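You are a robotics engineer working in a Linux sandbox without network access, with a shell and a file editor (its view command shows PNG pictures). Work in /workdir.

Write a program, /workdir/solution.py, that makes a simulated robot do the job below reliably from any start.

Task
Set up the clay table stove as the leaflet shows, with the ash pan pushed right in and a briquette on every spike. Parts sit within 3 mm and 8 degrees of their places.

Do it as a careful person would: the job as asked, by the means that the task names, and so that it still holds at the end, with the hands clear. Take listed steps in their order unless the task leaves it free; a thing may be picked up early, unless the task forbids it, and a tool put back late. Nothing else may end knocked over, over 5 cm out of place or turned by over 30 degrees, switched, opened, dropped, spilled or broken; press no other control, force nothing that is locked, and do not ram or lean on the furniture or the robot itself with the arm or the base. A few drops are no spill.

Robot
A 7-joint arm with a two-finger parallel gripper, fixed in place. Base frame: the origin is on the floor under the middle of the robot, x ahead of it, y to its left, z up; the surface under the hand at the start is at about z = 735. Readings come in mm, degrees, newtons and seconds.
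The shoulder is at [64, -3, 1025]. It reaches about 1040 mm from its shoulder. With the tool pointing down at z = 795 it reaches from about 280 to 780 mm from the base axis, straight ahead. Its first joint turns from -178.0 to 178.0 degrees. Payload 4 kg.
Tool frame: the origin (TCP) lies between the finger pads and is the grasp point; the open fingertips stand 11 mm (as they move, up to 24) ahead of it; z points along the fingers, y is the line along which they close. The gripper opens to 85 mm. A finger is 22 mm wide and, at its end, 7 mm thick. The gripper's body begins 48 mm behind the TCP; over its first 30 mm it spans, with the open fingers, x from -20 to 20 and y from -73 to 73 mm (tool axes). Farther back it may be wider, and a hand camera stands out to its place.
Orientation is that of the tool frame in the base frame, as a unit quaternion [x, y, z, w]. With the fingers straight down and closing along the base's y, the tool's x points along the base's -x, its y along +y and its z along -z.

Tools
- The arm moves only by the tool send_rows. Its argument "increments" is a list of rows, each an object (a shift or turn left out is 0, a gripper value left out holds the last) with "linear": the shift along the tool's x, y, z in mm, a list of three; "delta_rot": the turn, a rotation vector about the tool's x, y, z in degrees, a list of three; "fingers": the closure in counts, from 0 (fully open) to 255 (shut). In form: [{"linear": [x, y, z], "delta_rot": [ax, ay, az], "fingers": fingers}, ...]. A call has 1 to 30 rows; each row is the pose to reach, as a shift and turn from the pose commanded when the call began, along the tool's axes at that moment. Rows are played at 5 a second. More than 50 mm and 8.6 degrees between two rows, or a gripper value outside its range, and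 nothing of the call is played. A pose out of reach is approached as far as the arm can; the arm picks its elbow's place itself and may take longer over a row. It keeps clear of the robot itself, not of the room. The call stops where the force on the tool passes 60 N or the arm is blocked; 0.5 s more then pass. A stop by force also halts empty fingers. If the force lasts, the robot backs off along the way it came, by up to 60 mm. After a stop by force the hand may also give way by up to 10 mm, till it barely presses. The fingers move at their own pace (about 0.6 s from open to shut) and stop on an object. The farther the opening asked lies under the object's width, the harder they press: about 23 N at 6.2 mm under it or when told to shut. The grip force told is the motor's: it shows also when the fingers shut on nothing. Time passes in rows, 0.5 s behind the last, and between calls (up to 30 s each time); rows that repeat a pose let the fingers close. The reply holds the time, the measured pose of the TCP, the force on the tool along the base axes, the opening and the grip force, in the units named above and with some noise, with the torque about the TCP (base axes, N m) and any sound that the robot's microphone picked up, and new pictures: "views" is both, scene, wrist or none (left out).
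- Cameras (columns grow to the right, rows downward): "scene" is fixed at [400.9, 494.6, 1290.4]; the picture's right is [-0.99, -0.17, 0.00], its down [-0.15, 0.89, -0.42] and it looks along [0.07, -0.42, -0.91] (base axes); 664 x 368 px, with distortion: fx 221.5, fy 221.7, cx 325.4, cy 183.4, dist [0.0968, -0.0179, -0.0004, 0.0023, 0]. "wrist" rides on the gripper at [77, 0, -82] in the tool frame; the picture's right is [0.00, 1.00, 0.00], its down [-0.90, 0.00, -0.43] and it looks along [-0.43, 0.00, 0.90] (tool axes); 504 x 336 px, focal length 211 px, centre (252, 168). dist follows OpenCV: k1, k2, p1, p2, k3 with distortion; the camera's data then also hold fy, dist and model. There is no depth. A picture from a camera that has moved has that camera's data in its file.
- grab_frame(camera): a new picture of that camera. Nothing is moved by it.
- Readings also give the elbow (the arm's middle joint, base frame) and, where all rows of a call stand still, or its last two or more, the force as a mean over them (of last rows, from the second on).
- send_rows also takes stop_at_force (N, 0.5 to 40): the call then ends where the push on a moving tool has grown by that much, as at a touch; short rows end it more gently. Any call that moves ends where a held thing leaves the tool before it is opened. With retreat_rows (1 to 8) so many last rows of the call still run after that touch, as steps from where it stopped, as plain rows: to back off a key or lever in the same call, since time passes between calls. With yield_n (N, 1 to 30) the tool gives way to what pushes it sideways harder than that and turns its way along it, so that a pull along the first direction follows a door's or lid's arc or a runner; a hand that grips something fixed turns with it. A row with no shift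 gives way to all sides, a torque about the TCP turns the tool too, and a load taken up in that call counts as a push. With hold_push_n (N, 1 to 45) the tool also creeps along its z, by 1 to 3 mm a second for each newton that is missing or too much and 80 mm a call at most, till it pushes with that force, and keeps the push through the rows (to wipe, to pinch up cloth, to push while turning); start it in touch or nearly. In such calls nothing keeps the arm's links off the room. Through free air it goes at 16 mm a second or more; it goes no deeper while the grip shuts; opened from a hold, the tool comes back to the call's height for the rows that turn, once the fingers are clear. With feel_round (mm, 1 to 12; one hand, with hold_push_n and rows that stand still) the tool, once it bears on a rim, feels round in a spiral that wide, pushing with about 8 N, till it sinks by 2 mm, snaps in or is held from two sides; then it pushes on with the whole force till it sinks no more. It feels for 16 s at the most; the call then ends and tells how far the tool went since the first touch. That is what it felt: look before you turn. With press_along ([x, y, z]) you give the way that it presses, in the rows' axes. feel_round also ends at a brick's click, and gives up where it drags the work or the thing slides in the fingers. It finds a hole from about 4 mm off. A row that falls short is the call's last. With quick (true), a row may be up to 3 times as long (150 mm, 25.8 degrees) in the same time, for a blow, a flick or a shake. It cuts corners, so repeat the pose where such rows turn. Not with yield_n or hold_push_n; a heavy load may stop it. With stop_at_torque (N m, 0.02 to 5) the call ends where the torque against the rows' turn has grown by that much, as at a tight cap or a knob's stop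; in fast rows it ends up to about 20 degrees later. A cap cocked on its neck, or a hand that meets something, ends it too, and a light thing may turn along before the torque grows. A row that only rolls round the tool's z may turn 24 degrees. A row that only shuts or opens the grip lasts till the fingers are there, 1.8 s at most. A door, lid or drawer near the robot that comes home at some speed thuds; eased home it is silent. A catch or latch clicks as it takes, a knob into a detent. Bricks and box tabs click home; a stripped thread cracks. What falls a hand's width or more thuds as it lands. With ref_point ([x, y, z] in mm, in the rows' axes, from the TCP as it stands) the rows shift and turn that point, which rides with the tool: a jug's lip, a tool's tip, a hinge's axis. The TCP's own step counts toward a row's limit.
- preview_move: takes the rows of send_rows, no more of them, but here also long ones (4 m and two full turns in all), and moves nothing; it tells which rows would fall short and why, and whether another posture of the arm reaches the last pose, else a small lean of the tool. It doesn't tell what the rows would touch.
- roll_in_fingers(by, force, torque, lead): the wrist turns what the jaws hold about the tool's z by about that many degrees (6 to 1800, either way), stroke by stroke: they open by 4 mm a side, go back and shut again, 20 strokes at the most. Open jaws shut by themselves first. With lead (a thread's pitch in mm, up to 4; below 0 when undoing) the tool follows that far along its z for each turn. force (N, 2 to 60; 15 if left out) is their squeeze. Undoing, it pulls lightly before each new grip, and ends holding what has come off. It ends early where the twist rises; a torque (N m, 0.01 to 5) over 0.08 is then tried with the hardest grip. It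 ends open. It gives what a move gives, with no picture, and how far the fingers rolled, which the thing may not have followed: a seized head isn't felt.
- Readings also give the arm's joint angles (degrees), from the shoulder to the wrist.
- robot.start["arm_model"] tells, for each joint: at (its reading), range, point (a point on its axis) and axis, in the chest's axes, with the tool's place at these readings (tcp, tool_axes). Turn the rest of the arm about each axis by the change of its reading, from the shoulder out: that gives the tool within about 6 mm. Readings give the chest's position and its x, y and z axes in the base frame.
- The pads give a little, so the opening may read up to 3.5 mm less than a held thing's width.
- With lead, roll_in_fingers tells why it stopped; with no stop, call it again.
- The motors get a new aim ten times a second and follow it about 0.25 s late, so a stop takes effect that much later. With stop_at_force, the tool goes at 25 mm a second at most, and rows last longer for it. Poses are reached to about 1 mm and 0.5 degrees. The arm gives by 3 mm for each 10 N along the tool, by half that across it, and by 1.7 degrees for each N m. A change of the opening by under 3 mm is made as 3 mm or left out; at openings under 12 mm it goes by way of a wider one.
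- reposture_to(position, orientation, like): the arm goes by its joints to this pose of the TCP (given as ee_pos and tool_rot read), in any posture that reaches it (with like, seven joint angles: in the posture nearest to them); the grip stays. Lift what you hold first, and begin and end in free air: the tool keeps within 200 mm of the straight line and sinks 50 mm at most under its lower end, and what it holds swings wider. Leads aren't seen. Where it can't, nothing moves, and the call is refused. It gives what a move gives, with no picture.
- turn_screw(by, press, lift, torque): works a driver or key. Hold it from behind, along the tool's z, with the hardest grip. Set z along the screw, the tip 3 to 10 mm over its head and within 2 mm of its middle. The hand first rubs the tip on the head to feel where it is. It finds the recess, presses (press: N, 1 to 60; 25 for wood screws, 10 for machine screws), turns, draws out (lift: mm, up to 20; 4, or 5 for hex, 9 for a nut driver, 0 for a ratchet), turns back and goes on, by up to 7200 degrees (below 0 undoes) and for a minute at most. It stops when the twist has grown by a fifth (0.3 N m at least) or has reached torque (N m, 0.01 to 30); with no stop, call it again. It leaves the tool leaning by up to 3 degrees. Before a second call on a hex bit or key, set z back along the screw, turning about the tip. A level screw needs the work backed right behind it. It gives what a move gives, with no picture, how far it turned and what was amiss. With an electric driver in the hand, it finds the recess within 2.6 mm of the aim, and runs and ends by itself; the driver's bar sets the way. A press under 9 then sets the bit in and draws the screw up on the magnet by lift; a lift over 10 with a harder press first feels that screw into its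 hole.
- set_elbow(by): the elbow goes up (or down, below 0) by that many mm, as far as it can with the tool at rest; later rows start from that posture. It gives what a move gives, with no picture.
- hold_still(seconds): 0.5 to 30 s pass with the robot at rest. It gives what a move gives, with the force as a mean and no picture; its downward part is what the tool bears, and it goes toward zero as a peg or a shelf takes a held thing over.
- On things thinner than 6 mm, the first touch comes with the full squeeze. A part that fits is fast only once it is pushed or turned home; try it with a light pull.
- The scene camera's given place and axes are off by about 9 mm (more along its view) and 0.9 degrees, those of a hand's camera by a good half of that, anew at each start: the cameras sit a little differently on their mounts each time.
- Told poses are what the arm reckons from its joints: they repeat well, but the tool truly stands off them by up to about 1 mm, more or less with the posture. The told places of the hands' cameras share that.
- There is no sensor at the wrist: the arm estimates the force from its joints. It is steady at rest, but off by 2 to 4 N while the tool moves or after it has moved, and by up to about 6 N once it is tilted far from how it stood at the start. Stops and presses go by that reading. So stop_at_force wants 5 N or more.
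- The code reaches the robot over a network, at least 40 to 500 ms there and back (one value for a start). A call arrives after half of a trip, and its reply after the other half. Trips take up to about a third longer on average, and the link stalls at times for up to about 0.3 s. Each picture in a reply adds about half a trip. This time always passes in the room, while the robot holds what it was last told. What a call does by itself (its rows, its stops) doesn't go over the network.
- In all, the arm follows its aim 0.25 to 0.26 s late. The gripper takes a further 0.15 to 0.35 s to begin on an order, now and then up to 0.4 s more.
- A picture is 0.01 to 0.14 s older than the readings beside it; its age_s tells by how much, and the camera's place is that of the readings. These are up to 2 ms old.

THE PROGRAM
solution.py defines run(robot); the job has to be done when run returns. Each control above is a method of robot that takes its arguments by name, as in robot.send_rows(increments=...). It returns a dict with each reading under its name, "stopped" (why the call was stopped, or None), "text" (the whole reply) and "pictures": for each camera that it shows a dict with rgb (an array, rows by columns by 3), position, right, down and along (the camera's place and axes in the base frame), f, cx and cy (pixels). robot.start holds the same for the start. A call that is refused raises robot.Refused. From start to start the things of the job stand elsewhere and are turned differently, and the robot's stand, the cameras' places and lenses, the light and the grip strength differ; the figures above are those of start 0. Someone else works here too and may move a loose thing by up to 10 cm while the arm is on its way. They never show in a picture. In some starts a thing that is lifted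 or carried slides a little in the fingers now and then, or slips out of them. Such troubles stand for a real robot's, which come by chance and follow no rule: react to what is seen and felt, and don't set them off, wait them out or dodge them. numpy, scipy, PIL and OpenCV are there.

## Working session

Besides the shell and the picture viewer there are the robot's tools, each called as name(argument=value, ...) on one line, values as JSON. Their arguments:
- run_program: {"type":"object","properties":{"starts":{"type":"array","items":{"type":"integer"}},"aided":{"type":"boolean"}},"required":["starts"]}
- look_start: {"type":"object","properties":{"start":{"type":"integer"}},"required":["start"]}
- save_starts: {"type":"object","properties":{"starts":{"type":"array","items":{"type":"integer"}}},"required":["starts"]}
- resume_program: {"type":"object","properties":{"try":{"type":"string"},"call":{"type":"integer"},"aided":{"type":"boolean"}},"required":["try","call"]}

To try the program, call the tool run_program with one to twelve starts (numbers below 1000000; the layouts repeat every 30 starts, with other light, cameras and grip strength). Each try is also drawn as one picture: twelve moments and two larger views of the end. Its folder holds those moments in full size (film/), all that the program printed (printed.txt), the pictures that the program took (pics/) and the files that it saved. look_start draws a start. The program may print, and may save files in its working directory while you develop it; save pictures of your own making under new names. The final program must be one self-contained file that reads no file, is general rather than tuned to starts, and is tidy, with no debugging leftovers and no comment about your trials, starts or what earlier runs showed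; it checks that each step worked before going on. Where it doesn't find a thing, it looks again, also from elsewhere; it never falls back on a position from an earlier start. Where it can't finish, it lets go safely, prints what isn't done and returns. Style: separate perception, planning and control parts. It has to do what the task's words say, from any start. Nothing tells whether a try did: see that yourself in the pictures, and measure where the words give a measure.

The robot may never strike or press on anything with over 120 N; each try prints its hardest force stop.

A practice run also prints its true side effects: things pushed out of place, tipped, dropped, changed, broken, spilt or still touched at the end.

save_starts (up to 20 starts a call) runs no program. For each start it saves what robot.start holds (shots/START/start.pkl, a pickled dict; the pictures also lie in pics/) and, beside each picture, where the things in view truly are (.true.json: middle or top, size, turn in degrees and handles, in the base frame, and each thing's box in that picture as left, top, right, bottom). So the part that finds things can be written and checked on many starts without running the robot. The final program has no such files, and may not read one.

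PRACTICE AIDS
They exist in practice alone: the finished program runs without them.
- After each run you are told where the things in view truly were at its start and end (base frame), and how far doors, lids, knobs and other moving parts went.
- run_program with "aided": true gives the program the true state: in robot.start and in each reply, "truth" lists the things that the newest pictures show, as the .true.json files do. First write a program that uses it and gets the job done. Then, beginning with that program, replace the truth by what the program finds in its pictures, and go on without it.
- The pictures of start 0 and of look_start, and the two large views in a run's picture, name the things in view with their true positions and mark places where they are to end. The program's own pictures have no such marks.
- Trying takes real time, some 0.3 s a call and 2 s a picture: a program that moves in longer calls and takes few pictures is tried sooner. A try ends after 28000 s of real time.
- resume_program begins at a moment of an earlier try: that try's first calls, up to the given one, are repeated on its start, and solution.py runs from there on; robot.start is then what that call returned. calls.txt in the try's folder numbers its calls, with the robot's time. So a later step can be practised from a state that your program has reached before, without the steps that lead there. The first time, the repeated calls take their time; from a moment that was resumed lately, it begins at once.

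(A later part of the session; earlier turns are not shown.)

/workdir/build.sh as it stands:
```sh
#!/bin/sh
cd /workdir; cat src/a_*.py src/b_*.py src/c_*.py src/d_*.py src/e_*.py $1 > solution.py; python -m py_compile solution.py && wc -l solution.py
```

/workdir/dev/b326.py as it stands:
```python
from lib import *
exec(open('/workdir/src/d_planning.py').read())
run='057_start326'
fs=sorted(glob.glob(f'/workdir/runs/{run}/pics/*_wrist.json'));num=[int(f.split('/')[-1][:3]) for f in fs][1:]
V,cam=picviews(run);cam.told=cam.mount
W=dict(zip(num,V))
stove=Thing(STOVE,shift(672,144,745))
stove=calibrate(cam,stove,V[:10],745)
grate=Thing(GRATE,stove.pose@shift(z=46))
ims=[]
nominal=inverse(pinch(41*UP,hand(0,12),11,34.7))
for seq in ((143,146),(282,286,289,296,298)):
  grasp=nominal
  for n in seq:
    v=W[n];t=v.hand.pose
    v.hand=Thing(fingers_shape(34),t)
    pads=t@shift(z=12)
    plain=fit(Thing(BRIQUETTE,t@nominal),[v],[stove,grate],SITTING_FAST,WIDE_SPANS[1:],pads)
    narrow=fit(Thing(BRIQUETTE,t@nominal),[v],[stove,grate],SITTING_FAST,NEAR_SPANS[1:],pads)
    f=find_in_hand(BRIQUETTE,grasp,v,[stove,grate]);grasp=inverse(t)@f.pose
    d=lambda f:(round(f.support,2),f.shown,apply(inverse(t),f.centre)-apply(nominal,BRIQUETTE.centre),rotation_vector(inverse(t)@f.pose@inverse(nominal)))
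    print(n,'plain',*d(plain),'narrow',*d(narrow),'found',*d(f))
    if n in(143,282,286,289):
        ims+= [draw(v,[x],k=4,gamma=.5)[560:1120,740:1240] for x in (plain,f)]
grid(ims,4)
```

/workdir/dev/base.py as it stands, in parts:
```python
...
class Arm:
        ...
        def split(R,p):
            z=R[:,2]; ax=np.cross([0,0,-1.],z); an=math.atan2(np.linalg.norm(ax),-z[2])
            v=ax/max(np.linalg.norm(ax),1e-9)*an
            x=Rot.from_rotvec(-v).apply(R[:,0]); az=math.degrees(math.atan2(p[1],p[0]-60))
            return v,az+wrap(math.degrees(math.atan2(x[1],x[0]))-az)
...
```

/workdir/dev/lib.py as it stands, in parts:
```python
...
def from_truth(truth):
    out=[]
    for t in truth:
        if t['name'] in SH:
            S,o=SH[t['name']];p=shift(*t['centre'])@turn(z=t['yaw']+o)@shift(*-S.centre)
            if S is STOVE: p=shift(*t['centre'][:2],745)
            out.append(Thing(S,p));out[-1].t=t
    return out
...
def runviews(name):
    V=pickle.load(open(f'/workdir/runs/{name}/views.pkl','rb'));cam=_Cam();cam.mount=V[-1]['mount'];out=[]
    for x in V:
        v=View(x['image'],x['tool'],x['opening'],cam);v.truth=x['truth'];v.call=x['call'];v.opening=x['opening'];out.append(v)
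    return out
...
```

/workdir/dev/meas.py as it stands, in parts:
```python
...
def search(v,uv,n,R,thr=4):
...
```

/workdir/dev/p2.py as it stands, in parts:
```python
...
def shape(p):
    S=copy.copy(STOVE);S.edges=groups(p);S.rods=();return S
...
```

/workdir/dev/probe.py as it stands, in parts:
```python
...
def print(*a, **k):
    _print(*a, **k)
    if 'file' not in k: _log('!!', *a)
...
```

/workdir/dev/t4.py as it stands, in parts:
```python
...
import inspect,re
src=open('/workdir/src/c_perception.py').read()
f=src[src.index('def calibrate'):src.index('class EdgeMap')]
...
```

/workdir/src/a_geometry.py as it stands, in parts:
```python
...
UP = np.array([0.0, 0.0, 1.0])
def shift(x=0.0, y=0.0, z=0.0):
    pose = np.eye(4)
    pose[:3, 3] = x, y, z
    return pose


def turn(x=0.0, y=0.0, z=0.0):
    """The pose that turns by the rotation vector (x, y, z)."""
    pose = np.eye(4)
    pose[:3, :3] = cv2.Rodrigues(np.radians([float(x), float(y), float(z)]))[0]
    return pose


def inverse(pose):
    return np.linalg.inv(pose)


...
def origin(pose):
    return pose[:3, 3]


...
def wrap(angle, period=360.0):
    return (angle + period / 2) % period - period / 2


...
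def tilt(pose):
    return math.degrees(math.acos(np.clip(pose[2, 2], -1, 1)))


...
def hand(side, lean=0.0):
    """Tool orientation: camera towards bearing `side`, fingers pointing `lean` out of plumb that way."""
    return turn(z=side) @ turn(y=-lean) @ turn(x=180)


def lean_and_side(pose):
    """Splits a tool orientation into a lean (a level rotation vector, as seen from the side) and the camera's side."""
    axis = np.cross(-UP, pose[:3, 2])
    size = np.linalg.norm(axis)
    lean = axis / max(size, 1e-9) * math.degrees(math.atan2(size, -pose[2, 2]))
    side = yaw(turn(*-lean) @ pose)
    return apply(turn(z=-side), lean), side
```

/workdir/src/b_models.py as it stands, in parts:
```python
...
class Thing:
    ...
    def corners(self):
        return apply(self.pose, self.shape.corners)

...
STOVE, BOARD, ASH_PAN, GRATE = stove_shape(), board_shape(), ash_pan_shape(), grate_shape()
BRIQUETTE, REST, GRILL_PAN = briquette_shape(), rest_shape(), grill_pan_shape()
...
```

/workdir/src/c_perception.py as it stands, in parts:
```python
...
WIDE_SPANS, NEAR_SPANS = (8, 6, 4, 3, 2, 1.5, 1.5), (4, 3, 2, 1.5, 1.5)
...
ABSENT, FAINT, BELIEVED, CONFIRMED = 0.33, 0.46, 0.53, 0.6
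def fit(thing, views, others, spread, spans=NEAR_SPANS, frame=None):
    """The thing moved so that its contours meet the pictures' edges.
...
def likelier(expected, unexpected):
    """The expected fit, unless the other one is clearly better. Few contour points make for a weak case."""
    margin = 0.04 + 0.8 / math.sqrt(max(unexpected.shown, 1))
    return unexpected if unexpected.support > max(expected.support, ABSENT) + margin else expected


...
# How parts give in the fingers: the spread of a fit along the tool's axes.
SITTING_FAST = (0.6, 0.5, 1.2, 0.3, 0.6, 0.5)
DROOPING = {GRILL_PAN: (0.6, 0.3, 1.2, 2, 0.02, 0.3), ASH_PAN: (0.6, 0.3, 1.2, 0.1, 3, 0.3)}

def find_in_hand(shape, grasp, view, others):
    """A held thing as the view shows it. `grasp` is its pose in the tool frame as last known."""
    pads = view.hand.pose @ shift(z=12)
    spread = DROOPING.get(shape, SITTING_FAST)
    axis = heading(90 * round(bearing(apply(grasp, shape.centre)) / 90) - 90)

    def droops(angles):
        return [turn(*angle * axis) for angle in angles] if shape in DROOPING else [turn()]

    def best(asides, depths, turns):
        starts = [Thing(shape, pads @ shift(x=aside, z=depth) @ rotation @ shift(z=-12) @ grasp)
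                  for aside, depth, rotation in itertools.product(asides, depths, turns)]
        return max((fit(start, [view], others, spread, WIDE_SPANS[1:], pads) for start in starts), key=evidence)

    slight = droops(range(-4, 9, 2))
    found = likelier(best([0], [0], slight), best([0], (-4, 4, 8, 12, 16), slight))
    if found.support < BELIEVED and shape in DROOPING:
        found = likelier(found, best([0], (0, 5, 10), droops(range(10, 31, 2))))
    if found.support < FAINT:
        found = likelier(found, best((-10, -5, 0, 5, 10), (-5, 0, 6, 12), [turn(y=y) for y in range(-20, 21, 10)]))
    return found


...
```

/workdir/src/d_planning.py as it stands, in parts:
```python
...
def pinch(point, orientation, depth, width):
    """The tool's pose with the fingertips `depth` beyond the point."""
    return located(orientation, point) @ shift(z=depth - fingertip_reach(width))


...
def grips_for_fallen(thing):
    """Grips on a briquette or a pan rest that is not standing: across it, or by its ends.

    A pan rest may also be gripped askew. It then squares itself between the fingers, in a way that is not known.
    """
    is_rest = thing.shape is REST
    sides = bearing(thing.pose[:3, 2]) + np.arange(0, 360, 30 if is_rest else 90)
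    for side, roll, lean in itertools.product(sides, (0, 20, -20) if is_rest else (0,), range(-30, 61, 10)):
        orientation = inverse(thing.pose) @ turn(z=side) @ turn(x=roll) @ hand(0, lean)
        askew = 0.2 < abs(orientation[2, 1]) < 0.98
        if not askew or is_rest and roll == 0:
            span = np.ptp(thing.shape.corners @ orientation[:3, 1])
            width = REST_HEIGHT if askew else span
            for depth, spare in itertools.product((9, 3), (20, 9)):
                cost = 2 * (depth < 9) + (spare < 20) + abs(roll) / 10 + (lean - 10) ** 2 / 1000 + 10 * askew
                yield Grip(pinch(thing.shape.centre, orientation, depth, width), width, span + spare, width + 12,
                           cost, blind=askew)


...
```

```bash
cd /workdir && cat > dev/ih.py <<'EOF'
from lib import *
import re,os
exec(open('/workdir/src/d_planning.py').read())
old=find_in_hand
PIVOTED=(1.5,.5,2,.3,3,.5)
def new(shape, grasp, view, others):
    pads = view.hand.pose @ shift(z=12)
    def best(asides, depths, turns, spread=SITTING_FAST):
        starts = [Thing(shape, pads @ shift(x=aside, z=depth) @ rotation @ shift(z=-12) @ grasp)
                  for aside, depth, rotation in itertools.product(asides, depths, turns)]
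        return max((fit(start, [view], others, spread, WIDE_SPANS[1:], pads) for start in starts), key=evidence)
    found = likelier(best([0], [0], [turn()]), best([0], (-4, 4, 8, 12, 16), [turn()]))
    found = likelier(found, best([0], (0,4), [turn(y=y) for y in (-5,0,5)], PIVOTED))
    if found.support < FAINT:
        found = likelier(found, best((-10, -5, 0, 5, 10), (-5, 0, 6, 12), [turn(y=y) for y in range(-20, 21, 10)],PIVOTED))
    return found
out=[]
runs=sorted(glob.glob('/workdir/runs/0[345][0-9]_*/views.pkl'))[int(sys.argv[1])::2]
for f in runs:
    run=f.split('/')[-2]
    try: V=runviews(run)
    except Exception as e: continue
    if not V[0].truth: continue
    grasp=None
    for l in open(f.replace('views.pkl','log.txt')):
        m=re.search(r'follow v(\d+) True (briquette|pan rest) .* tilt ([\d.]+)',l)
        if 'follow' in l:
            grasp=None
            if m and float(m[3])<25:
                S=BRIQUETTE if m[2]=='briquette' else REST;t=V[int(m[1])].hand.pose
                lean=min((12,22,32,2,-12),key=lambda a:abs(a+lean_and_side(t)[0][1])) 
                # lean about the closing axis
                lean=min((12,22,32,2,-12),key=lambda a:abs(abs(a)-(180-tilt(t)))+3*(np.sign(a)!=np.sign(t[2,0]*np.sign((hand(0,12))[2,0]))))
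                depth,width=(11,34.7) if S is BRIQUETTE else (8.5,24)
                g=inverse(pinch((S.corners[:,2].max()-depth)*UP,hand(0,lean),depth,width));grasp=[g,g]
        m=re.search(r'in hand v(\d+) (briquette|pan rest)',l)
        if m and grasp:
            v=V[int(m[1])];T=from_truth(v.truth or []);t=v.hand.pose
            mine=[x for x in T if x.shape is S]
            if not mine: continue
            me=min(mine,key=lambda x:np.linalg.norm(x.centre-origin(t)))
            if np.linalg.norm(me.centre-origin(t))>50: continue
            others=[x for x in T if x is not me and x.shape in(STOVE,GRATE)]
            row=[]
            for k,fn in enumerate((old,new)):
                r=fn(S,grasp[k],v,others)
                if r.support>FAINT: grasp[k]=inverse(t)@r.pose
                th=Thing(S,t@grasp[k]);e=th.centre-me.t['centre']
                row+=[r.support,np.linalg.norm(e[:2]),e[2],tilt(th.pose)-abs(wrap(me.t['tilt'],180))]
            out.append((run,m[1],S.name,*row))
            if abs(row[0]-row[4])>.03 or abs(row[1]-row[5])>.5: print(run,m[1],S.name,np.array(row),me.t['tilt'],flush=True)
a=np.array([o[3:] for o in out]);print(len(a))
for k in(0,4):print('xy>2',(a[:,k+1]>2).sum(),'xy>3',(a[:,k+1]>3).sum(),'tilt>3',(abs(a[:,k+3])>3).sum(),'rms',np.sqrt((a[:,k+1:k+4]**2).mean(0)))
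EOF
(timeout 550 dev/py ih.py 0 > /tmp/ih0.txt 2>&1 & timeout 550 dev/py ih.py 1 > /tmp/ih1.txt 2>&1; wait); cat /tmp/ih0.txt /tmp/ih1.txt
```

```text
036_start102 61 briquette [ 0.53  1.27  1.26  0.38  0.71  0.39 -1.69  0.99] 0
036_start102 62 briquette [ 0.7   0.91 -0.46  0.22  0.79  0.31 -1.44  0.63] 0
036_start102 72 pan rest [ 0.51  1.33  1.11 -0.76  0.7   0.4  -2.15  0.09] 1
036_start102 73 pan rest [ 0.52  0.6   0.01 -0.46  0.71  0.96 -2.32  0.27] 1
037_start126 31 briquette [ 0.67  1.2   1.72 -1.95  0.94  0.4  -0.07  0.02] 3
037_start126 32 briquette [ 0.76  0.3   0.92 -1.18  0.93  0.34 -0.22 -0.3 ] 2
037_start142 43 briquette [ 0.7   1.05  0.61 -1.78  0.88  0.55 -0.31 -0.12] 3
037_start142 44 briquette [ 0.88  0.69 -0.47 -0.38  0.93  0.48 -1.01  0.14] 1
041_start163 104 pan rest [ 0.62  0.89 -0.07 -1.5   0.83  0.75 -0.86  0.98] 2
041_start163 105 pan rest [ 0.66  0.44 -1.12 -1.62  0.81  0.49 -1.6   0.48] 2
042_start181 52 briquette [ 0.66  0.35  4.95 -1.67  0.87  0.58  3.36  0.45] 3
042_start181 53 briquette [ 0.75  0.7   5.22 -0.8   0.84  0.41  3.95  0.22] 2
042_start181 85 pan rest [ 0.6   1.85  6.95 -4.48  0.84  0.17  3.44  0.76] 5
054_start145 34 briquette [ 0.61  0.63  1.65 -1.89  0.86  0.74  1.04 -0.15] 3
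054_start145 41 briquette [ 0.68  3.15  2.31  2.21  0.88  0.48 -0.03 -0.11] 7
054_start145 42 briquette [ 0.69  3.5   2.06 -2.55  0.8   0.59  0.23 -0.65] 3
478
xy>2 2 xy>3 2 tilt>3 2 rms [0.74 1.2  0.57]
xy>2 0 xy>3 0 tilt>3 1 rms [0.69 1.15 0.48]
036_start123 30 briquette [ 0.48  0.28  2.4  -3.59  0.8   0.27  0.87  0.34] 4
036_start123 31 briquette [ 0.65  3.94 -2.96 -4.47  0.7   0.17  1.25 -0.21] 5
036_start123 32 briquette [ 0.62  3.56 -3.49 -3.76  0.71  0.69  0.62  0.43] 4
036_start123 33 briquette [ 0.62  0.35 -0.45  1.72  0.68  0.43  0.02  0.77] 8
042_start198 23 briquette [ 0.73  0.55  0.53 -0.85  0.91  0.52 -0.19  0.49] 2
054_start211 49 briquette [ 0.57  0.61  0.47 -1.3   0.79  0.62  0.08  0.  ] 3
054_start229 33 briquette [ 0.47  0.82  2.37 -3.21  0.95  0.67  0.87  0.65] 4
054_start229 34 briquette [ 0.49  0.44  3.02 -3.05  0.8   0.52  0.19  0.02] 4
054_start229 35 briquette [ 0.48  0.68  3.75 -3.05  0.85  0.62  0.57 -0.26] 4
054_start229 36 briquette [ 0.54  1.14  2.67 -1.98  0.82  1.22 -0.17  0.36] 4
486
xy>2 3 xy>3 2 tilt>3 6 rms [0.81 0.85 0.58]
xy>2 1 xy>3 0 tilt>3 0 rms [0.78 0.77 0.4 ]
```

```bash
cd /workdir && python3 - <<'EOF'
p='src/c_perception.py';s=open(p).read()
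def rep(a,b):
    global s
    assert s.count(a)==1,a
    s=s.replace(a,b)
rep("""SITTING_FAST = (0.6, 0.5, 1.2, 0.3, 0.6, 0.5)
""","""SITTING_FAST, PIVOTED = (0.6, 0.5, 1.2, 0.3, 0.6, 0.5), (1.5, 0.5, 2, 0.3, 3, 0.5)
""")
rep("""    spread = DROOPING.get(shape, SITTING_FAST)
    axis =""","""    tight, loose = DROOPING.get(shape, SITTING_FAST), PIVOTED if shape.is_small else DROOPING.get(shape, SITTING_FAST)
    axis =""")
rep("""    tight, loose = DROOPING.get(shape, SITTING_FAST), PIVOTED if shape.is_small else DROOPING.get(shape, SITTING_FAST)
""","""    usual = DROOPING.get(shape, SITTING_FAST)
""")
rep("""    def best(asides, depths, turns):""","""    def best(asides, depths, turns, spread=usual):""")
rep("""    if found.support < BELIEVED and shape in DROOPING:
""","""    if shape.is_small:
        found = likelier(found, best([0], (0, 4), [turn(y=y) for y in (-5, 0, 5)], PIVOTED))
    if found.support < BELIEVED and shape in DROOPING:
""")
rep("""        found = likelier(found, best((-10, -5, 0, 5, 10), (-5, 0, 6, 12), [turn(y=y) for y in range(-20, 21, 10)]))
""","""        far, spread = [turn(y=y) for y in range(-20, 21, 10)], PIVOTED if shape.is_small else usual
        found = likelier(found, best((-10, -5, 0, 5, 10), (-5, 0, 6, 12), far, spread))
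""")
open(p,'w').write(s)
EOF
sed -n '/^# How parts give/,/^class Scene/p' src/c_perception.py; ./build.sh; awk 'length>120' solution.py | wc -l; dev/py b326.py; cp -r src old/src_v7; cp solution.py old/solution_v7.py
```

```text
# How parts give in the fingers: the spread of a fit along the tool's axes.
SITTING_FAST, PIVOTED = (0.6, 0.5, 1.2, 0.3, 0.6, 0.5), (1.5, 0.5, 2, 0.3, 3, 0.5)
DROOPING = {GRILL_PAN: (0.6, 0.3, 1.2, 2, 0.02, 0.3), ASH_PAN: (0.6, 0.3, 1.2, 0.1, 3, 0.3)}


def find_in_hand(shape, grasp, view, others):
    """A held thing as the view shows it. `grasp` is its pose in the tool frame as last known."""
    pads = view.hand.pose @ shift(z=12)
    usual = DROOPING.get(shape, SITTING_FAST)
    axis = heading(90 * round(bearing(apply(grasp, shape.centre)) / 90) - 90)

    def droops(angles):
        return [turn(*angle * axis) for angle in angles] if shape in DROOPING else [turn()]

    def best(asides, depths, turns, spread=usual):
        starts = [Thing(shape, pads @ shift(x=aside, z=depth) @ rotation @ shift(z=-12) @ grasp)
                  for aside, depth, rotation in itertools.product(asides, depths, turns)]
        return max((fit(start, [view], others, spread, WIDE_SPANS[1:], pads) for start in starts), key=evidence)

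    slight = droops(range(-4, 9, 2))
    found = likelier(best([0], [0], slight), best([0], (-4, 4, 8, 12, 16), slight))
    if shape.is_small:
        found = likelier(found, best([0], (0, 4), [turn(y=y) for y in (-5, 0, 5)], PIVOTED))
    if found.support < BELIEVED and shape in DROOPING:
        found = likelier(found, best([0], (0, 5, 10), droops(range(10, 31, 2))))
    if found.support < FAINT:
        far, spread = [turn(y=y) for y in range(-20, 21, 10)], PIVOTED if shape.is_small else usual
        found = likelier(found, best((-10, -5, 0, 5, 10), (-5, 0, 6, 12), far, spread))
    return found


class Scene:
1882 solution.py
0
143 plain 0.9 44 [ 0.18 -0.02  0.18] [-0.03  0.14 -0.18] narrow 0.9 44 [ 0.18 -0.01  0.18] [-0.03  0.14 -0.19] found 0.9 44 [ 0.18 -0.02  0.18] [-0.03  0.14 -0.18]
146 plain 0.89 44 [ 0.35 -0.04 -0.09] [-0.1  -0.06 -0.08] narrow 0.88 44 [ 0.35 -0.04 -0.08] [-0.1  -0.06 -0.08] found 0.89 44 [ 0.38 -0.02 -0.11] [-0.11 -0.04 -0.21]
282 plain 0.42 44 [ 0.4  -0.1   0.22] [ 0.04  0.48 -0.08] narrow 0.42 44 [ 0.4  -0.11  0.22] [ 0.04  0.48 -0.07] found 0.86 45 [ 0.59 -0.01  1.06] [-0.14  4.88 -0.09]
286 plain 0.45 44 [ 0.25 -0.04  0.2 ] [ 0.02  0.37 -0.07] narrow 0.45 44 [ 0.27 -0.05  0.19] [ 0.02  0.38 -0.06] found 0.89 45 [ 0.47 -0.03  1.05] [-0.18  4.72 -0.13]
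289 plain 0.45 44 [0.18 0.1  0.28] [-0.03  0.34 -0.02] narrow 0.45 44 [0.22 0.08 0.25] [-0.04  0.3  -0.01] found 0.87 45 [0.41 0.01 1.13] [-0.21  4.66 -0.11]
296 plain 0.4 44 [ 0.35 -0.01  0.15] [-0.    0.36  0.01] narrow 0.4 44 [ 0.35 -0.01  0.15] [-0.    0.36  0.01] found 0.81 45 [0.43 0.02 1.11] [-0.28  4.77 -0.09]
298 plain 0.42 44 [ 0.42 -0.07  0.13] [ 0.01  0.42 -0.03] narrow 0.42 44 [ 0.41 -0.07  0.13] [ 0.01  0.43 -0.03] found 0.81 45 [0.42 0.01 1.12] [-0.29  4.77 -0.12]
```

run_program(starts=[1226,1325,1409,1533,1626,1742,1827,1939,2011,2144,2238,2352])

```text
start 1226: the program ran to its end; ended at 746 s after 354 calls; force stops 0; side effects: none; picture: runs/061_start1226/film.png
truly, at the start (base frame, mm): ash pan middle [540.0, -39.0, 760.0], turned 0.0 degrees; spiked grate middle [702.0, -91.0, 776.0], turned -60.0 degrees; short charcoal briquette middle [525.0, -246.0, 771.0], turned -90.0 degrees; short charcoal briquette middle [595.0, -246.0, 771.0], turned -79.0 degrees; short charcoal briquette middle [665.0, -246.0, 771.0], turned -68.0 degrees; short charcoal briquette middle [735.0, -284.0, 771.0], turned 98.0 degrees; short charcoal briquette middle [520.0, -176.0, 771.0], turned -46.0 degrees; short charcoal briquette middle [588.0, -181.0, 771.0], turned -35.0 degrees; pan rest middle [421.0, 379.0, 748.0], turned -88.0 degrees; pan rest middle [508.0, 278.0, 758.0], turned -90.0 degrees; pan rest middle [508.0, 222.0, 758.0], turned -90.0 degrees; domed grill pan middle [647.0, 508.0, 775.0], turned -95.0 degrees
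truly, at the end (base frame, mm): ash pan middle [633.0, 145.0, 772.0], turned -90.0 degrees; pan rest middle [672.0, 45.0, 858.0], turned -148.0 degrees; domed grill pan middle [672.0, 145.0, 901.0], turned -90.0 degrees; clay table stove middle [672.0, 144.0, 801.0], turned -90.0 degrees; stove kit board middle [640.0, 144.0, 748.0], turned -90.0 degrees
The stove is set up.

start 1325: the program ran to its end; ended at 675 s after 347 calls; force stops 0; side effects: none; picture: runs/061_start1325/film.png
truly, at the start (base frame, mm): ash pan middle [540.0, -39.0, 760.0], turned 0.0 degrees; spiked grate middle [702.0, -91.0, 776.0], turned -60.0 degrees; short charcoal briquette middle [525.0, -246.0, 771.0], turned -90.0 degrees; short charcoal briquette middle [595.0, -246.0, 771.0], turned -79.0 degrees; short charcoal briquette middle [665.0, -246.0, 771.0], turned -68.0 degrees; short charcoal briquette middle [735.0, -246.0, 771.0], turned -57.0 degrees; short charcoal briquette middle [454.0, -126.0, 761.0], turned -46.0 degrees; short charcoal briquette middle [588.0, -181.0, 771.0], turned -35.0 degrees; pan rest middle [437.0, 382.0, 748.0], turned -143.0 degrees; pan rest middle [508.0, 278.0, 758.0], turned -90.0 degrees; pan rest middle [423.0, 8.0, 748.0], turned 42.0 degrees; domed grill pan middle [638.0, 449.0, 775.0], turned 0.0 degrees; clay table stove middle [672.0, 144.0, 801.0], turned -90.0 degrees; stove kit board middle [640.0, 144.0, 748.0], turned -90.0 degrees
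truly, at the end (base frame, mm): ash pan middle [634.0, 143.0, 772.0], turned -90.0 degrees; pan rest middle [586.0, 194.0, 858.0], turned -173.0 degrees; domed grill pan middle [671.0, 143.0, 901.0], turned -90.0 degrees; clay table stove middle [672.0, 144.0, 801.0], turned -90.0 degrees; stove kit board middle [640.0, 144.0, 748.0], turned -90.0 degrees
The stove is set up.

start 1409: the program ran to its end; ended at 733 s after 324 calls; force stops 0; side effects: none; picture: runs/061_start1409/film.png
truly, at the start (base frame, mm): ash pan middle [590.0, -89.0, 760.0], turned 0.0 degrees; spiked grate middle [752.0, -141.0, 776.0], turned -60.0 degrees; short charcoal briquette middle [585.0, -315.0, 771.0], turned -97.0 degrees; short charcoal briquette middle [645.0, -296.0, 771.0], turned -79.0 degrees; short charcoal briquette middle [715.0, -296.0, 771.0], turned -68.0 degrees; short charcoal briquette middle [785.0, -296.0, 771.0], turned -57.0 degrees; short charcoal briquette middle [505.0, -166.0, 761.0], turned 94.0 degrees; short charcoal briquette middle [638.0, -231.0, 771.0], turned -35.0 degrees; pan rest middle [476.0, 306.0, 748.0], turned -158.0 degrees; pan rest middle [643.0, 240.0, 758.0], turned 146.0 degrees; pan rest middle [558.0, 172.0, 758.0], turned -90.0 degrees; domed grill pan middle [688.0, 399.0, 775.0], turned 0.0 degrees; clay table stove middle [722.0, 94.0, 801.0], turned -90.0 degrees; stove kit board middle [690.0, 94.0, 748.0], turned -90.0 degrees
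truly, at the end (base frame, mm): ash pan middle [683.0, 94.0, 772.0], turned -90.0 degrees; pan rest middle [637.0, 144.0, 858.0], turned 172.0 degrees; domed grill pan middle [723.0, 94.0, 901.0], turned -87.0 degrees; clay table stove middle [722.0, 94.0, 801.0], turned -90.0 degrees; stove kit board middle [690.0, 94.0, 748.0], turned -90.0 degrees
The stove is set up.

start 1533: the program ran to its end; ended at 683 s after 349 calls; force stops 0; side effects: none; picture: runs/061_start1533/film.png
truly, at the start (base frame, mm): ash pan middle [590.0, 11.0, 760.0], turned 0.0 degrees; spiked grate middle [752.0, -41.0, 776.0], turned -60.0 degrees; short charcoal briquette middle [575.0, -196.0, 771.0], turned -90.0 degrees; short charcoal briquette middle [645.0, -196.0, 771.0], turned -79.0 degrees; short charcoal briquette middle [715.0, -196.0, 771.0], turned -68.0 degrees; short charcoal briquette middle [817.0, -207.0, 771.0], turned 38.0 degrees; short charcoal briquette middle [570.0, -126.0, 771.0], turned -46.0 degrees; short charcoal briquette middle [638.0, -131.0, 771.0], turned -35.0 degrees; pan rest middle [553.0, 332.0, 758.0], turned 28.0 degrees; pan rest middle [485.0, 430.0, 748.0], turned 34.0 degrees; pan rest middle [558.0, 272.0, 758.0], turned -90.0 degrees; domed grill pan middle [708.0, 576.0, 775.0], turned -61.0 degrees
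truly, at the end (base frame, mm): ash pan middle [683.0, 195.0, 772.0], turned -90.0 degrees; pan rest middle [722.0, 96.0, 858.0], turned -2.0 degrees; domed grill pan middle [722.0, 194.0, 901.0], turned -90.0 degrees; clay table stove middle [722.0, 194.0, 801.0], turned -90.0 degrees; stove kit board middle [690.0, 194.0, 748.0], turned -90.0 degrees; stove leaflet middle [973.0, -80.0, 868.0], turned -90.0 degrees
The stove is set up.

start 1626: the program ran to its end; ended at 759 s after 348 calls; force stops 0; side effects: none; picture: runs/061_start1626/film.png
truly, at the start (base frame, mm): ash pan middle [540.0, 61.0, 760.0], turned 0.0 degrees; spiked grate middle [702.0, 9.0, 776.0], turned -60.0 degrees; short charcoal briquette middle [523.0, -155.0, 771.0], turned -86.0 degrees; short charcoal briquette middle [595.0, -146.0, 771.0], turned -79.0 degrees; short charcoal briquette middle [665.0, -146.0, 771.0], turned -68.0 degrees; short charcoal briquette middle [735.0, -146.0, 771.0], turned -57.0 degrees; short charcoal briquette middle [520.0, -76.0, 771.0], turned -46.0 degrees; short charcoal briquette middle [588.0, -81.0, 771.0], turned -35.0 degrees; pan rest middle [523.0, 372.0, 758.0], turned -2.0 degrees; pan rest middle [427.0, 477.0, 748.0], turned -61.0 degrees; pan rest middle [508.0, 322.0, 758.0], turned -90.0 degrees; domed grill pan middle [638.0, 549.0, 775.0], turned 0.0 degrees
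truly, at the end (base frame, mm): ash pan middle [633.0, 245.0, 772.0], turned -90.0 degrees; domed grill pan middle [673.0, 243.0, 901.0], turned -90.0 degrees; clay table stove middle [672.0, 244.0, 801.0], turned -90.0 degrees; stove kit board middle [640.0, 244.0, 748.0], turned -90.0 degrees
The stove is set up.

start 1742: the program ran to its end; ended at 912 s after 439 calls; force stops 0; side effects: none; picture: runs/061_start1742/film.png
truly, at the start (base frame, mm): ash pan middle [485.0, 70.0, 757.0], turned 92.0 degrees; spiked grate middle [752.0, 9.0, 776.0], turned -60.0 degrees; short charcoal briquette middle [546.0, -154.0, 771.0], turned -104.0 degrees; short charcoal briquette middle [645.0, -146.0, 771.0], turned -79.0 degrees; short charcoal briquette middle [715.0, -146.0, 771.0], turned -68.0 degrees; short charcoal briquette middle [785.0, -146.0, 771.0], turned -57.0 degrees; short charcoal briquette middle [495.0, 3.0, 752.0], turned 91.0 degrees; short charcoal briquette middle [638.0, -81.0, 771.0], turned -35.0 degrees; pan rest middle [467.0, 451.0, 748.0], turned -53.0 degrees; pan rest middle [558.0, 378.0, 758.0], turned -90.0 degrees; pan rest middle [558.0, 322.0, 758.0], turned -90.0 degrees; domed grill pan middle [713.0, 577.0, 775.0], turned -83.0 degrees
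truly, at the end (base frame, mm): ash pan middle [684.0, 245.0, 772.0], turned -90.0 degrees; pan rest middle [637.0, 293.0, 858.0], turned -90.0 degrees; domed grill pan middle [723.0, 244.0, 901.0], turned -90.0 degrees; clay table stove middle [722.0, 244.0, 801.0], turned -90.0 degrees; stove kit board middle [690.0, 244.0, 748.0], turned -90.0 degrees
The stove is set up.

start 1827: the program ran to its end; ended at 685 s after 345 calls; force stops 0; side effects: none; picture: runs/061_start1827/film.png
truly, at the start (base frame, mm): ash pan middle [540.0, 61.0, 760.0], turned 0.0 degrees; spiked grate middle [702.0, 9.0, 776.0], turned -60.0 degrees; short charcoal briquette middle [525.0, -146.0, 771.0], turned -90.0 degrees; short charcoal briquette middle [595.0, -146.0, 771.0], turned -79.0 degrees; short charcoal briquette middle [665.0, -146.0, 771.0], turned -68.0 degrees; short charcoal briquette middle [745.0, -148.0, 771.0], turned 52.0 degrees; short charcoal briquette middle [520.0, -76.0, 771.0], turned -46.0 degrees; short charcoal briquette middle [588.0, -81.0, 771.0], turned -35.0 degrees; pan rest middle [508.0, 434.0, 758.0], turned -90.0 degrees; pan rest middle [455.0, 471.0, 748.0], turned 10.0 degrees; pan rest middle [508.0, 322.0, 758.0], turned -90.0 degrees; domed grill pan middle [638.0, 549.0, 775.0], turned 0.0 degrees; stove leaflet middle [920.0, -86.0, 868.0], turned -90.0 degrees
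truly, at the end (base frame, mm): ash pan middle [634.0, 244.0, 772.0], turned -90.0 degrees; domed grill pan middle [672.0, 244.0, 901.0], turned -90.0 degrees; clay table stove middle [672.0, 244.0, 801.0], turned -90.0 degrees; stove kit board middle [640.0, 244.0, 748.0], turned -90.0 degrees
The stove is set up.

start 1939: the program ran to its end; ended at 723 s after 361 calls; force stops 0; side effects: none; picture: runs/061_start1939/film.png
truly, at the start (base frame, mm): ash pan middle [590.0, 11.0, 760.0], turned 0.0 degrees; spiked grate middle [752.0, -41.0, 776.0], turned -60.0 degrees; short charcoal briquette middle [587.0, -200.0, 771.0], turned -172.0 degrees; short charcoal briquette middle [645.0, -196.0, 771.0], turned -79.0 degrees; short charcoal briquette middle [715.0, -196.0, 771.0], turned -68.0 degrees; short charcoal briquette middle [802.0, -229.0, 771.0], turned 97.0 degrees; short charcoal briquette middle [570.0, -126.0, 771.0], turned -46.0 degrees; short charcoal briquette middle [638.0, -131.0, 771.0], turned -35.0 degrees; pan rest middle [558.0, 384.0, 758.0], turned -90.0 degrees; pan rest middle [484.0, 435.0, 748.0], turned -97.0 degrees; pan rest middle [558.0, 272.0, 758.0], turned -90.0 degrees; domed grill pan middle [688.0, 499.0, 775.0], turned 0.0 degrees
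truly, at the end (base frame, mm): ash pan middle [684.0, 194.0, 772.0], turned -90.0 degrees; pan rest middle [637.0, 243.0, 858.0], turned -90.0 degrees; domed grill pan middle [722.0, 193.0, 901.0], turned -90.0 degrees; clay table stove middle [722.0, 194.0, 801.0], turned -90.0 degrees; stove kit board middle [690.0, 194.0, 748.0], turned -90.0 degrees
pan rest 3: things are not where they were around the pan rest
The stove is set up.

start 2011: the program ran to its end; ended at 832 s after 359 calls; force stops 0; side effects: none; picture: runs/061_start2011/film.png
truly, at the start (base frame, mm): ash pan middle [590.0, 111.0, 760.0], turned 0.0 degrees; spiked grate middle [752.0, 59.0, 776.0], turned -60.0 degrees; short charcoal briquette middle [575.0, -96.0, 771.0], turned -90.0 degrees; short charcoal briquette middle [645.0, -96.0, 771.0], turned -79.0 degrees; short charcoal briquette middle [715.0, -96.0, 771.0], turned -68.0 degrees; short charcoal briquette middle [785.0, -96.0, 771.0], turned -57.0 degrees; short charcoal briquette middle [480.0, 44.0, 761.0], turned 172.0 degrees; short charcoal briquette middle [638.0, -31.0, 771.0], turned -35.0 degrees; pan rest middle [482.0, 546.0, 748.0], turned -177.0 degrees; pan rest middle [622.0, 440.0, 758.0], turned -61.0 degrees; pan rest middle [558.0, 372.0, 758.0], turned -90.0 degrees; domed grill pan middle [688.0, 599.0, 775.0], turned 0.0 degrees
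truly, at the end (base frame, mm): ash pan middle [684.0, 294.0, 772.0], turned -90.0 degrees; pan rest middle [637.0, 344.0, 858.0], turned 153.0 degrees; domed grill pan middle [721.0, 294.0, 901.0], turned -90.0 degrees; clay table stove middle [722.0, 294.0, 801.0], turned -90.0 degrees; stove kit board middle [690.0, 294.0, 748.0], turned -90.0 degrees
briquette 5: things are not where they were around the briquette
The stove is set up.

start 2144: the program ran to its end; ended at 718 s after 348 calls; force stops 0; side effects: none; picture: runs/061_start2144/film.png
truly, at the start (base frame, mm): ash pan middle [490.0, 11.0, 760.0], turned 0.0 degrees; spiked grate middle [652.0, -41.0, 776.0], turned -60.0 degrees; short charcoal briquette middle [475.0, -196.0, 771.0], turned -90.0 degrees; short charcoal briquette middle [545.0, -196.0, 771.0], turned -79.0 degrees; short charcoal briquette middle [615.0, -196.0, 771.0], turned -68.0 degrees; short charcoal briquette middle [685.0, -196.0, 771.0], turned -57.0 degrees; short charcoal briquette middle [470.0, -126.0, 771.0], turned -46.0 degrees; short charcoal briquette middle [538.0, -131.0, 771.0], turned -35.0 degrees; pan rest middle [371.0, 431.0, 748.0], turned -120.0 degrees; pan rest middle [478.0, 359.0, 758.0], turned 127.0 degrees; pan rest middle [458.0, 272.0, 758.0], turned -90.0 degrees; domed grill pan middle [584.0, 545.0, 775.0], turned -94.0 degrees; clay table stove middle [622.0, 194.0, 801.0], turned -90.0 degrees; stove kit board middle [590.0, 194.0, 748.0], turned -90.0 degrees
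truly, at the end (base frame, mm): ash pan middle [583.0, 195.0, 772.0], turned -90.0 degrees; domed grill pan middle [622.0, 193.0, 901.0], turned -90.0 degrees; clay table stove middle [622.0, 194.0, 801.0], turned -90.0 degrees; stove kit board middle [590.0, 194.0, 748.0], turned -90.0 degrees
truly, parts that move: brown carton left wall turns from 90 (shut) to 0 (open) degrees: 2 at the start, 2 to 2 on the way, 2 at the end
The stove is set up.

start 2238: the program ran to its end; ended at 809 s after 366 calls; force stops 0; side effects: none; picture: runs/061_start2238/film.png
truly, at the start (base frame, mm): ash pan middle [490.0, 11.0, 760.0], turned 0.0 degrees; spiked grate middle [652.0, -41.0, 776.0], turned -60.0 degrees; short charcoal briquette middle [471.0, -156.0, 771.0], turned 104.0 degrees; short charcoal briquette middle [545.0, -196.0, 771.0], turned -79.0 degrees; short charcoal briquette middle [615.0, -196.0, 771.0], turned -68.0 degrees; short charcoal briquette middle [685.0, -196.0, 771.0], turned -57.0 degrees; short charcoal briquette middle [393.0, -43.0, 761.0], turned 18.0 degrees; short charcoal briquette middle [538.0, -131.0, 771.0], turned -35.0 degrees; pan rest middle [515.0, 334.0, 758.0], turned 174.0 degrees; pan rest middle [434.0, 345.0, 758.0], turned 89.0 degrees; pan rest middle [458.0, 272.0, 758.0], turned -90.0 degrees; domed grill pan middle [618.0, 504.0, 775.0], turned -175.0 degrees; clay table stove middle [622.0, 194.0, 801.0], turned -90.0 degrees; stove kit board middle [590.0, 194.0, 748.0], turned -90.0 degrees
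truly, at the end (base frame, mm): ash pan middle [583.0, 195.0, 772.0], turned -90.0 degrees; pan rest middle [623.0, 95.0, 858.0], turned 174.0 degrees; domed grill pan middle [622.0, 193.0, 901.0], turned 90.0 degrees; clay table stove middle [622.0, 194.0, 801.0], turned -90.0 degrees; stove kit board middle [590.0, 194.0, 748.0], turned -90.0 degrees
briquette 6: things are not where they were around the briquette
The stove is set up.

start 2352: the program ran to its end; ended at 759 s after 362 calls; force stops 0; side effects: none; picture: runs/061_start2352/film.png
truly, at the start (base frame, mm): ash pan middle [540.0, 11.0, 760.0], turned 0.0 degrees; spiked grate middle [702.0, -41.0, 776.0], turned -60.0 degrees; short charcoal briquette middle [495.0, -196.0, 771.0], turned -54.0 degrees; short charcoal briquette middle [595.0, -196.0, 771.0], turned -79.0 degrees; short charcoal briquette middle [665.0, -196.0, 771.0], turned -68.0 degrees; short charcoal briquette middle [770.0, -208.0, 771.0], turned -174.0 degrees; short charcoal briquette middle [520.0, -126.0, 771.0], turned -46.0 degrees; short charcoal briquette middle [588.0, -131.0, 771.0], turned -35.0 degrees; pan rest middle [508.0, 384.0, 758.0], turned -90.0 degrees; pan rest middle [534.0, 340.0, 758.0], turned 130.0 degrees; pan rest middle [508.0, 272.0, 758.0], turned -90.0 degrees; domed grill pan middle [638.0, 499.0, 775.0], turned 0.0 degrees; clay table stove middle [672.0, 194.0, 801.0], turned -90.0 degrees; stove kit board middle [640.0, 194.0, 748.0], turned -90.0 degrees
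truly, at the end (base frame, mm): ash pan middle [633.0, 194.0, 772.0], turned -90.0 degrees; pan rest middle [586.0, 244.0, 858.0], turned 100.0 degrees; domed grill pan middle [672.0, 194.0, 901.0], turned -90.0 degrees; clay table stove middle [672.0, 194.0, 801.0], turned -90.0 degrees; stove kit board middle [640.0, 194.0, 748.0], turned -90.0 degrees
The stove is set up.
```

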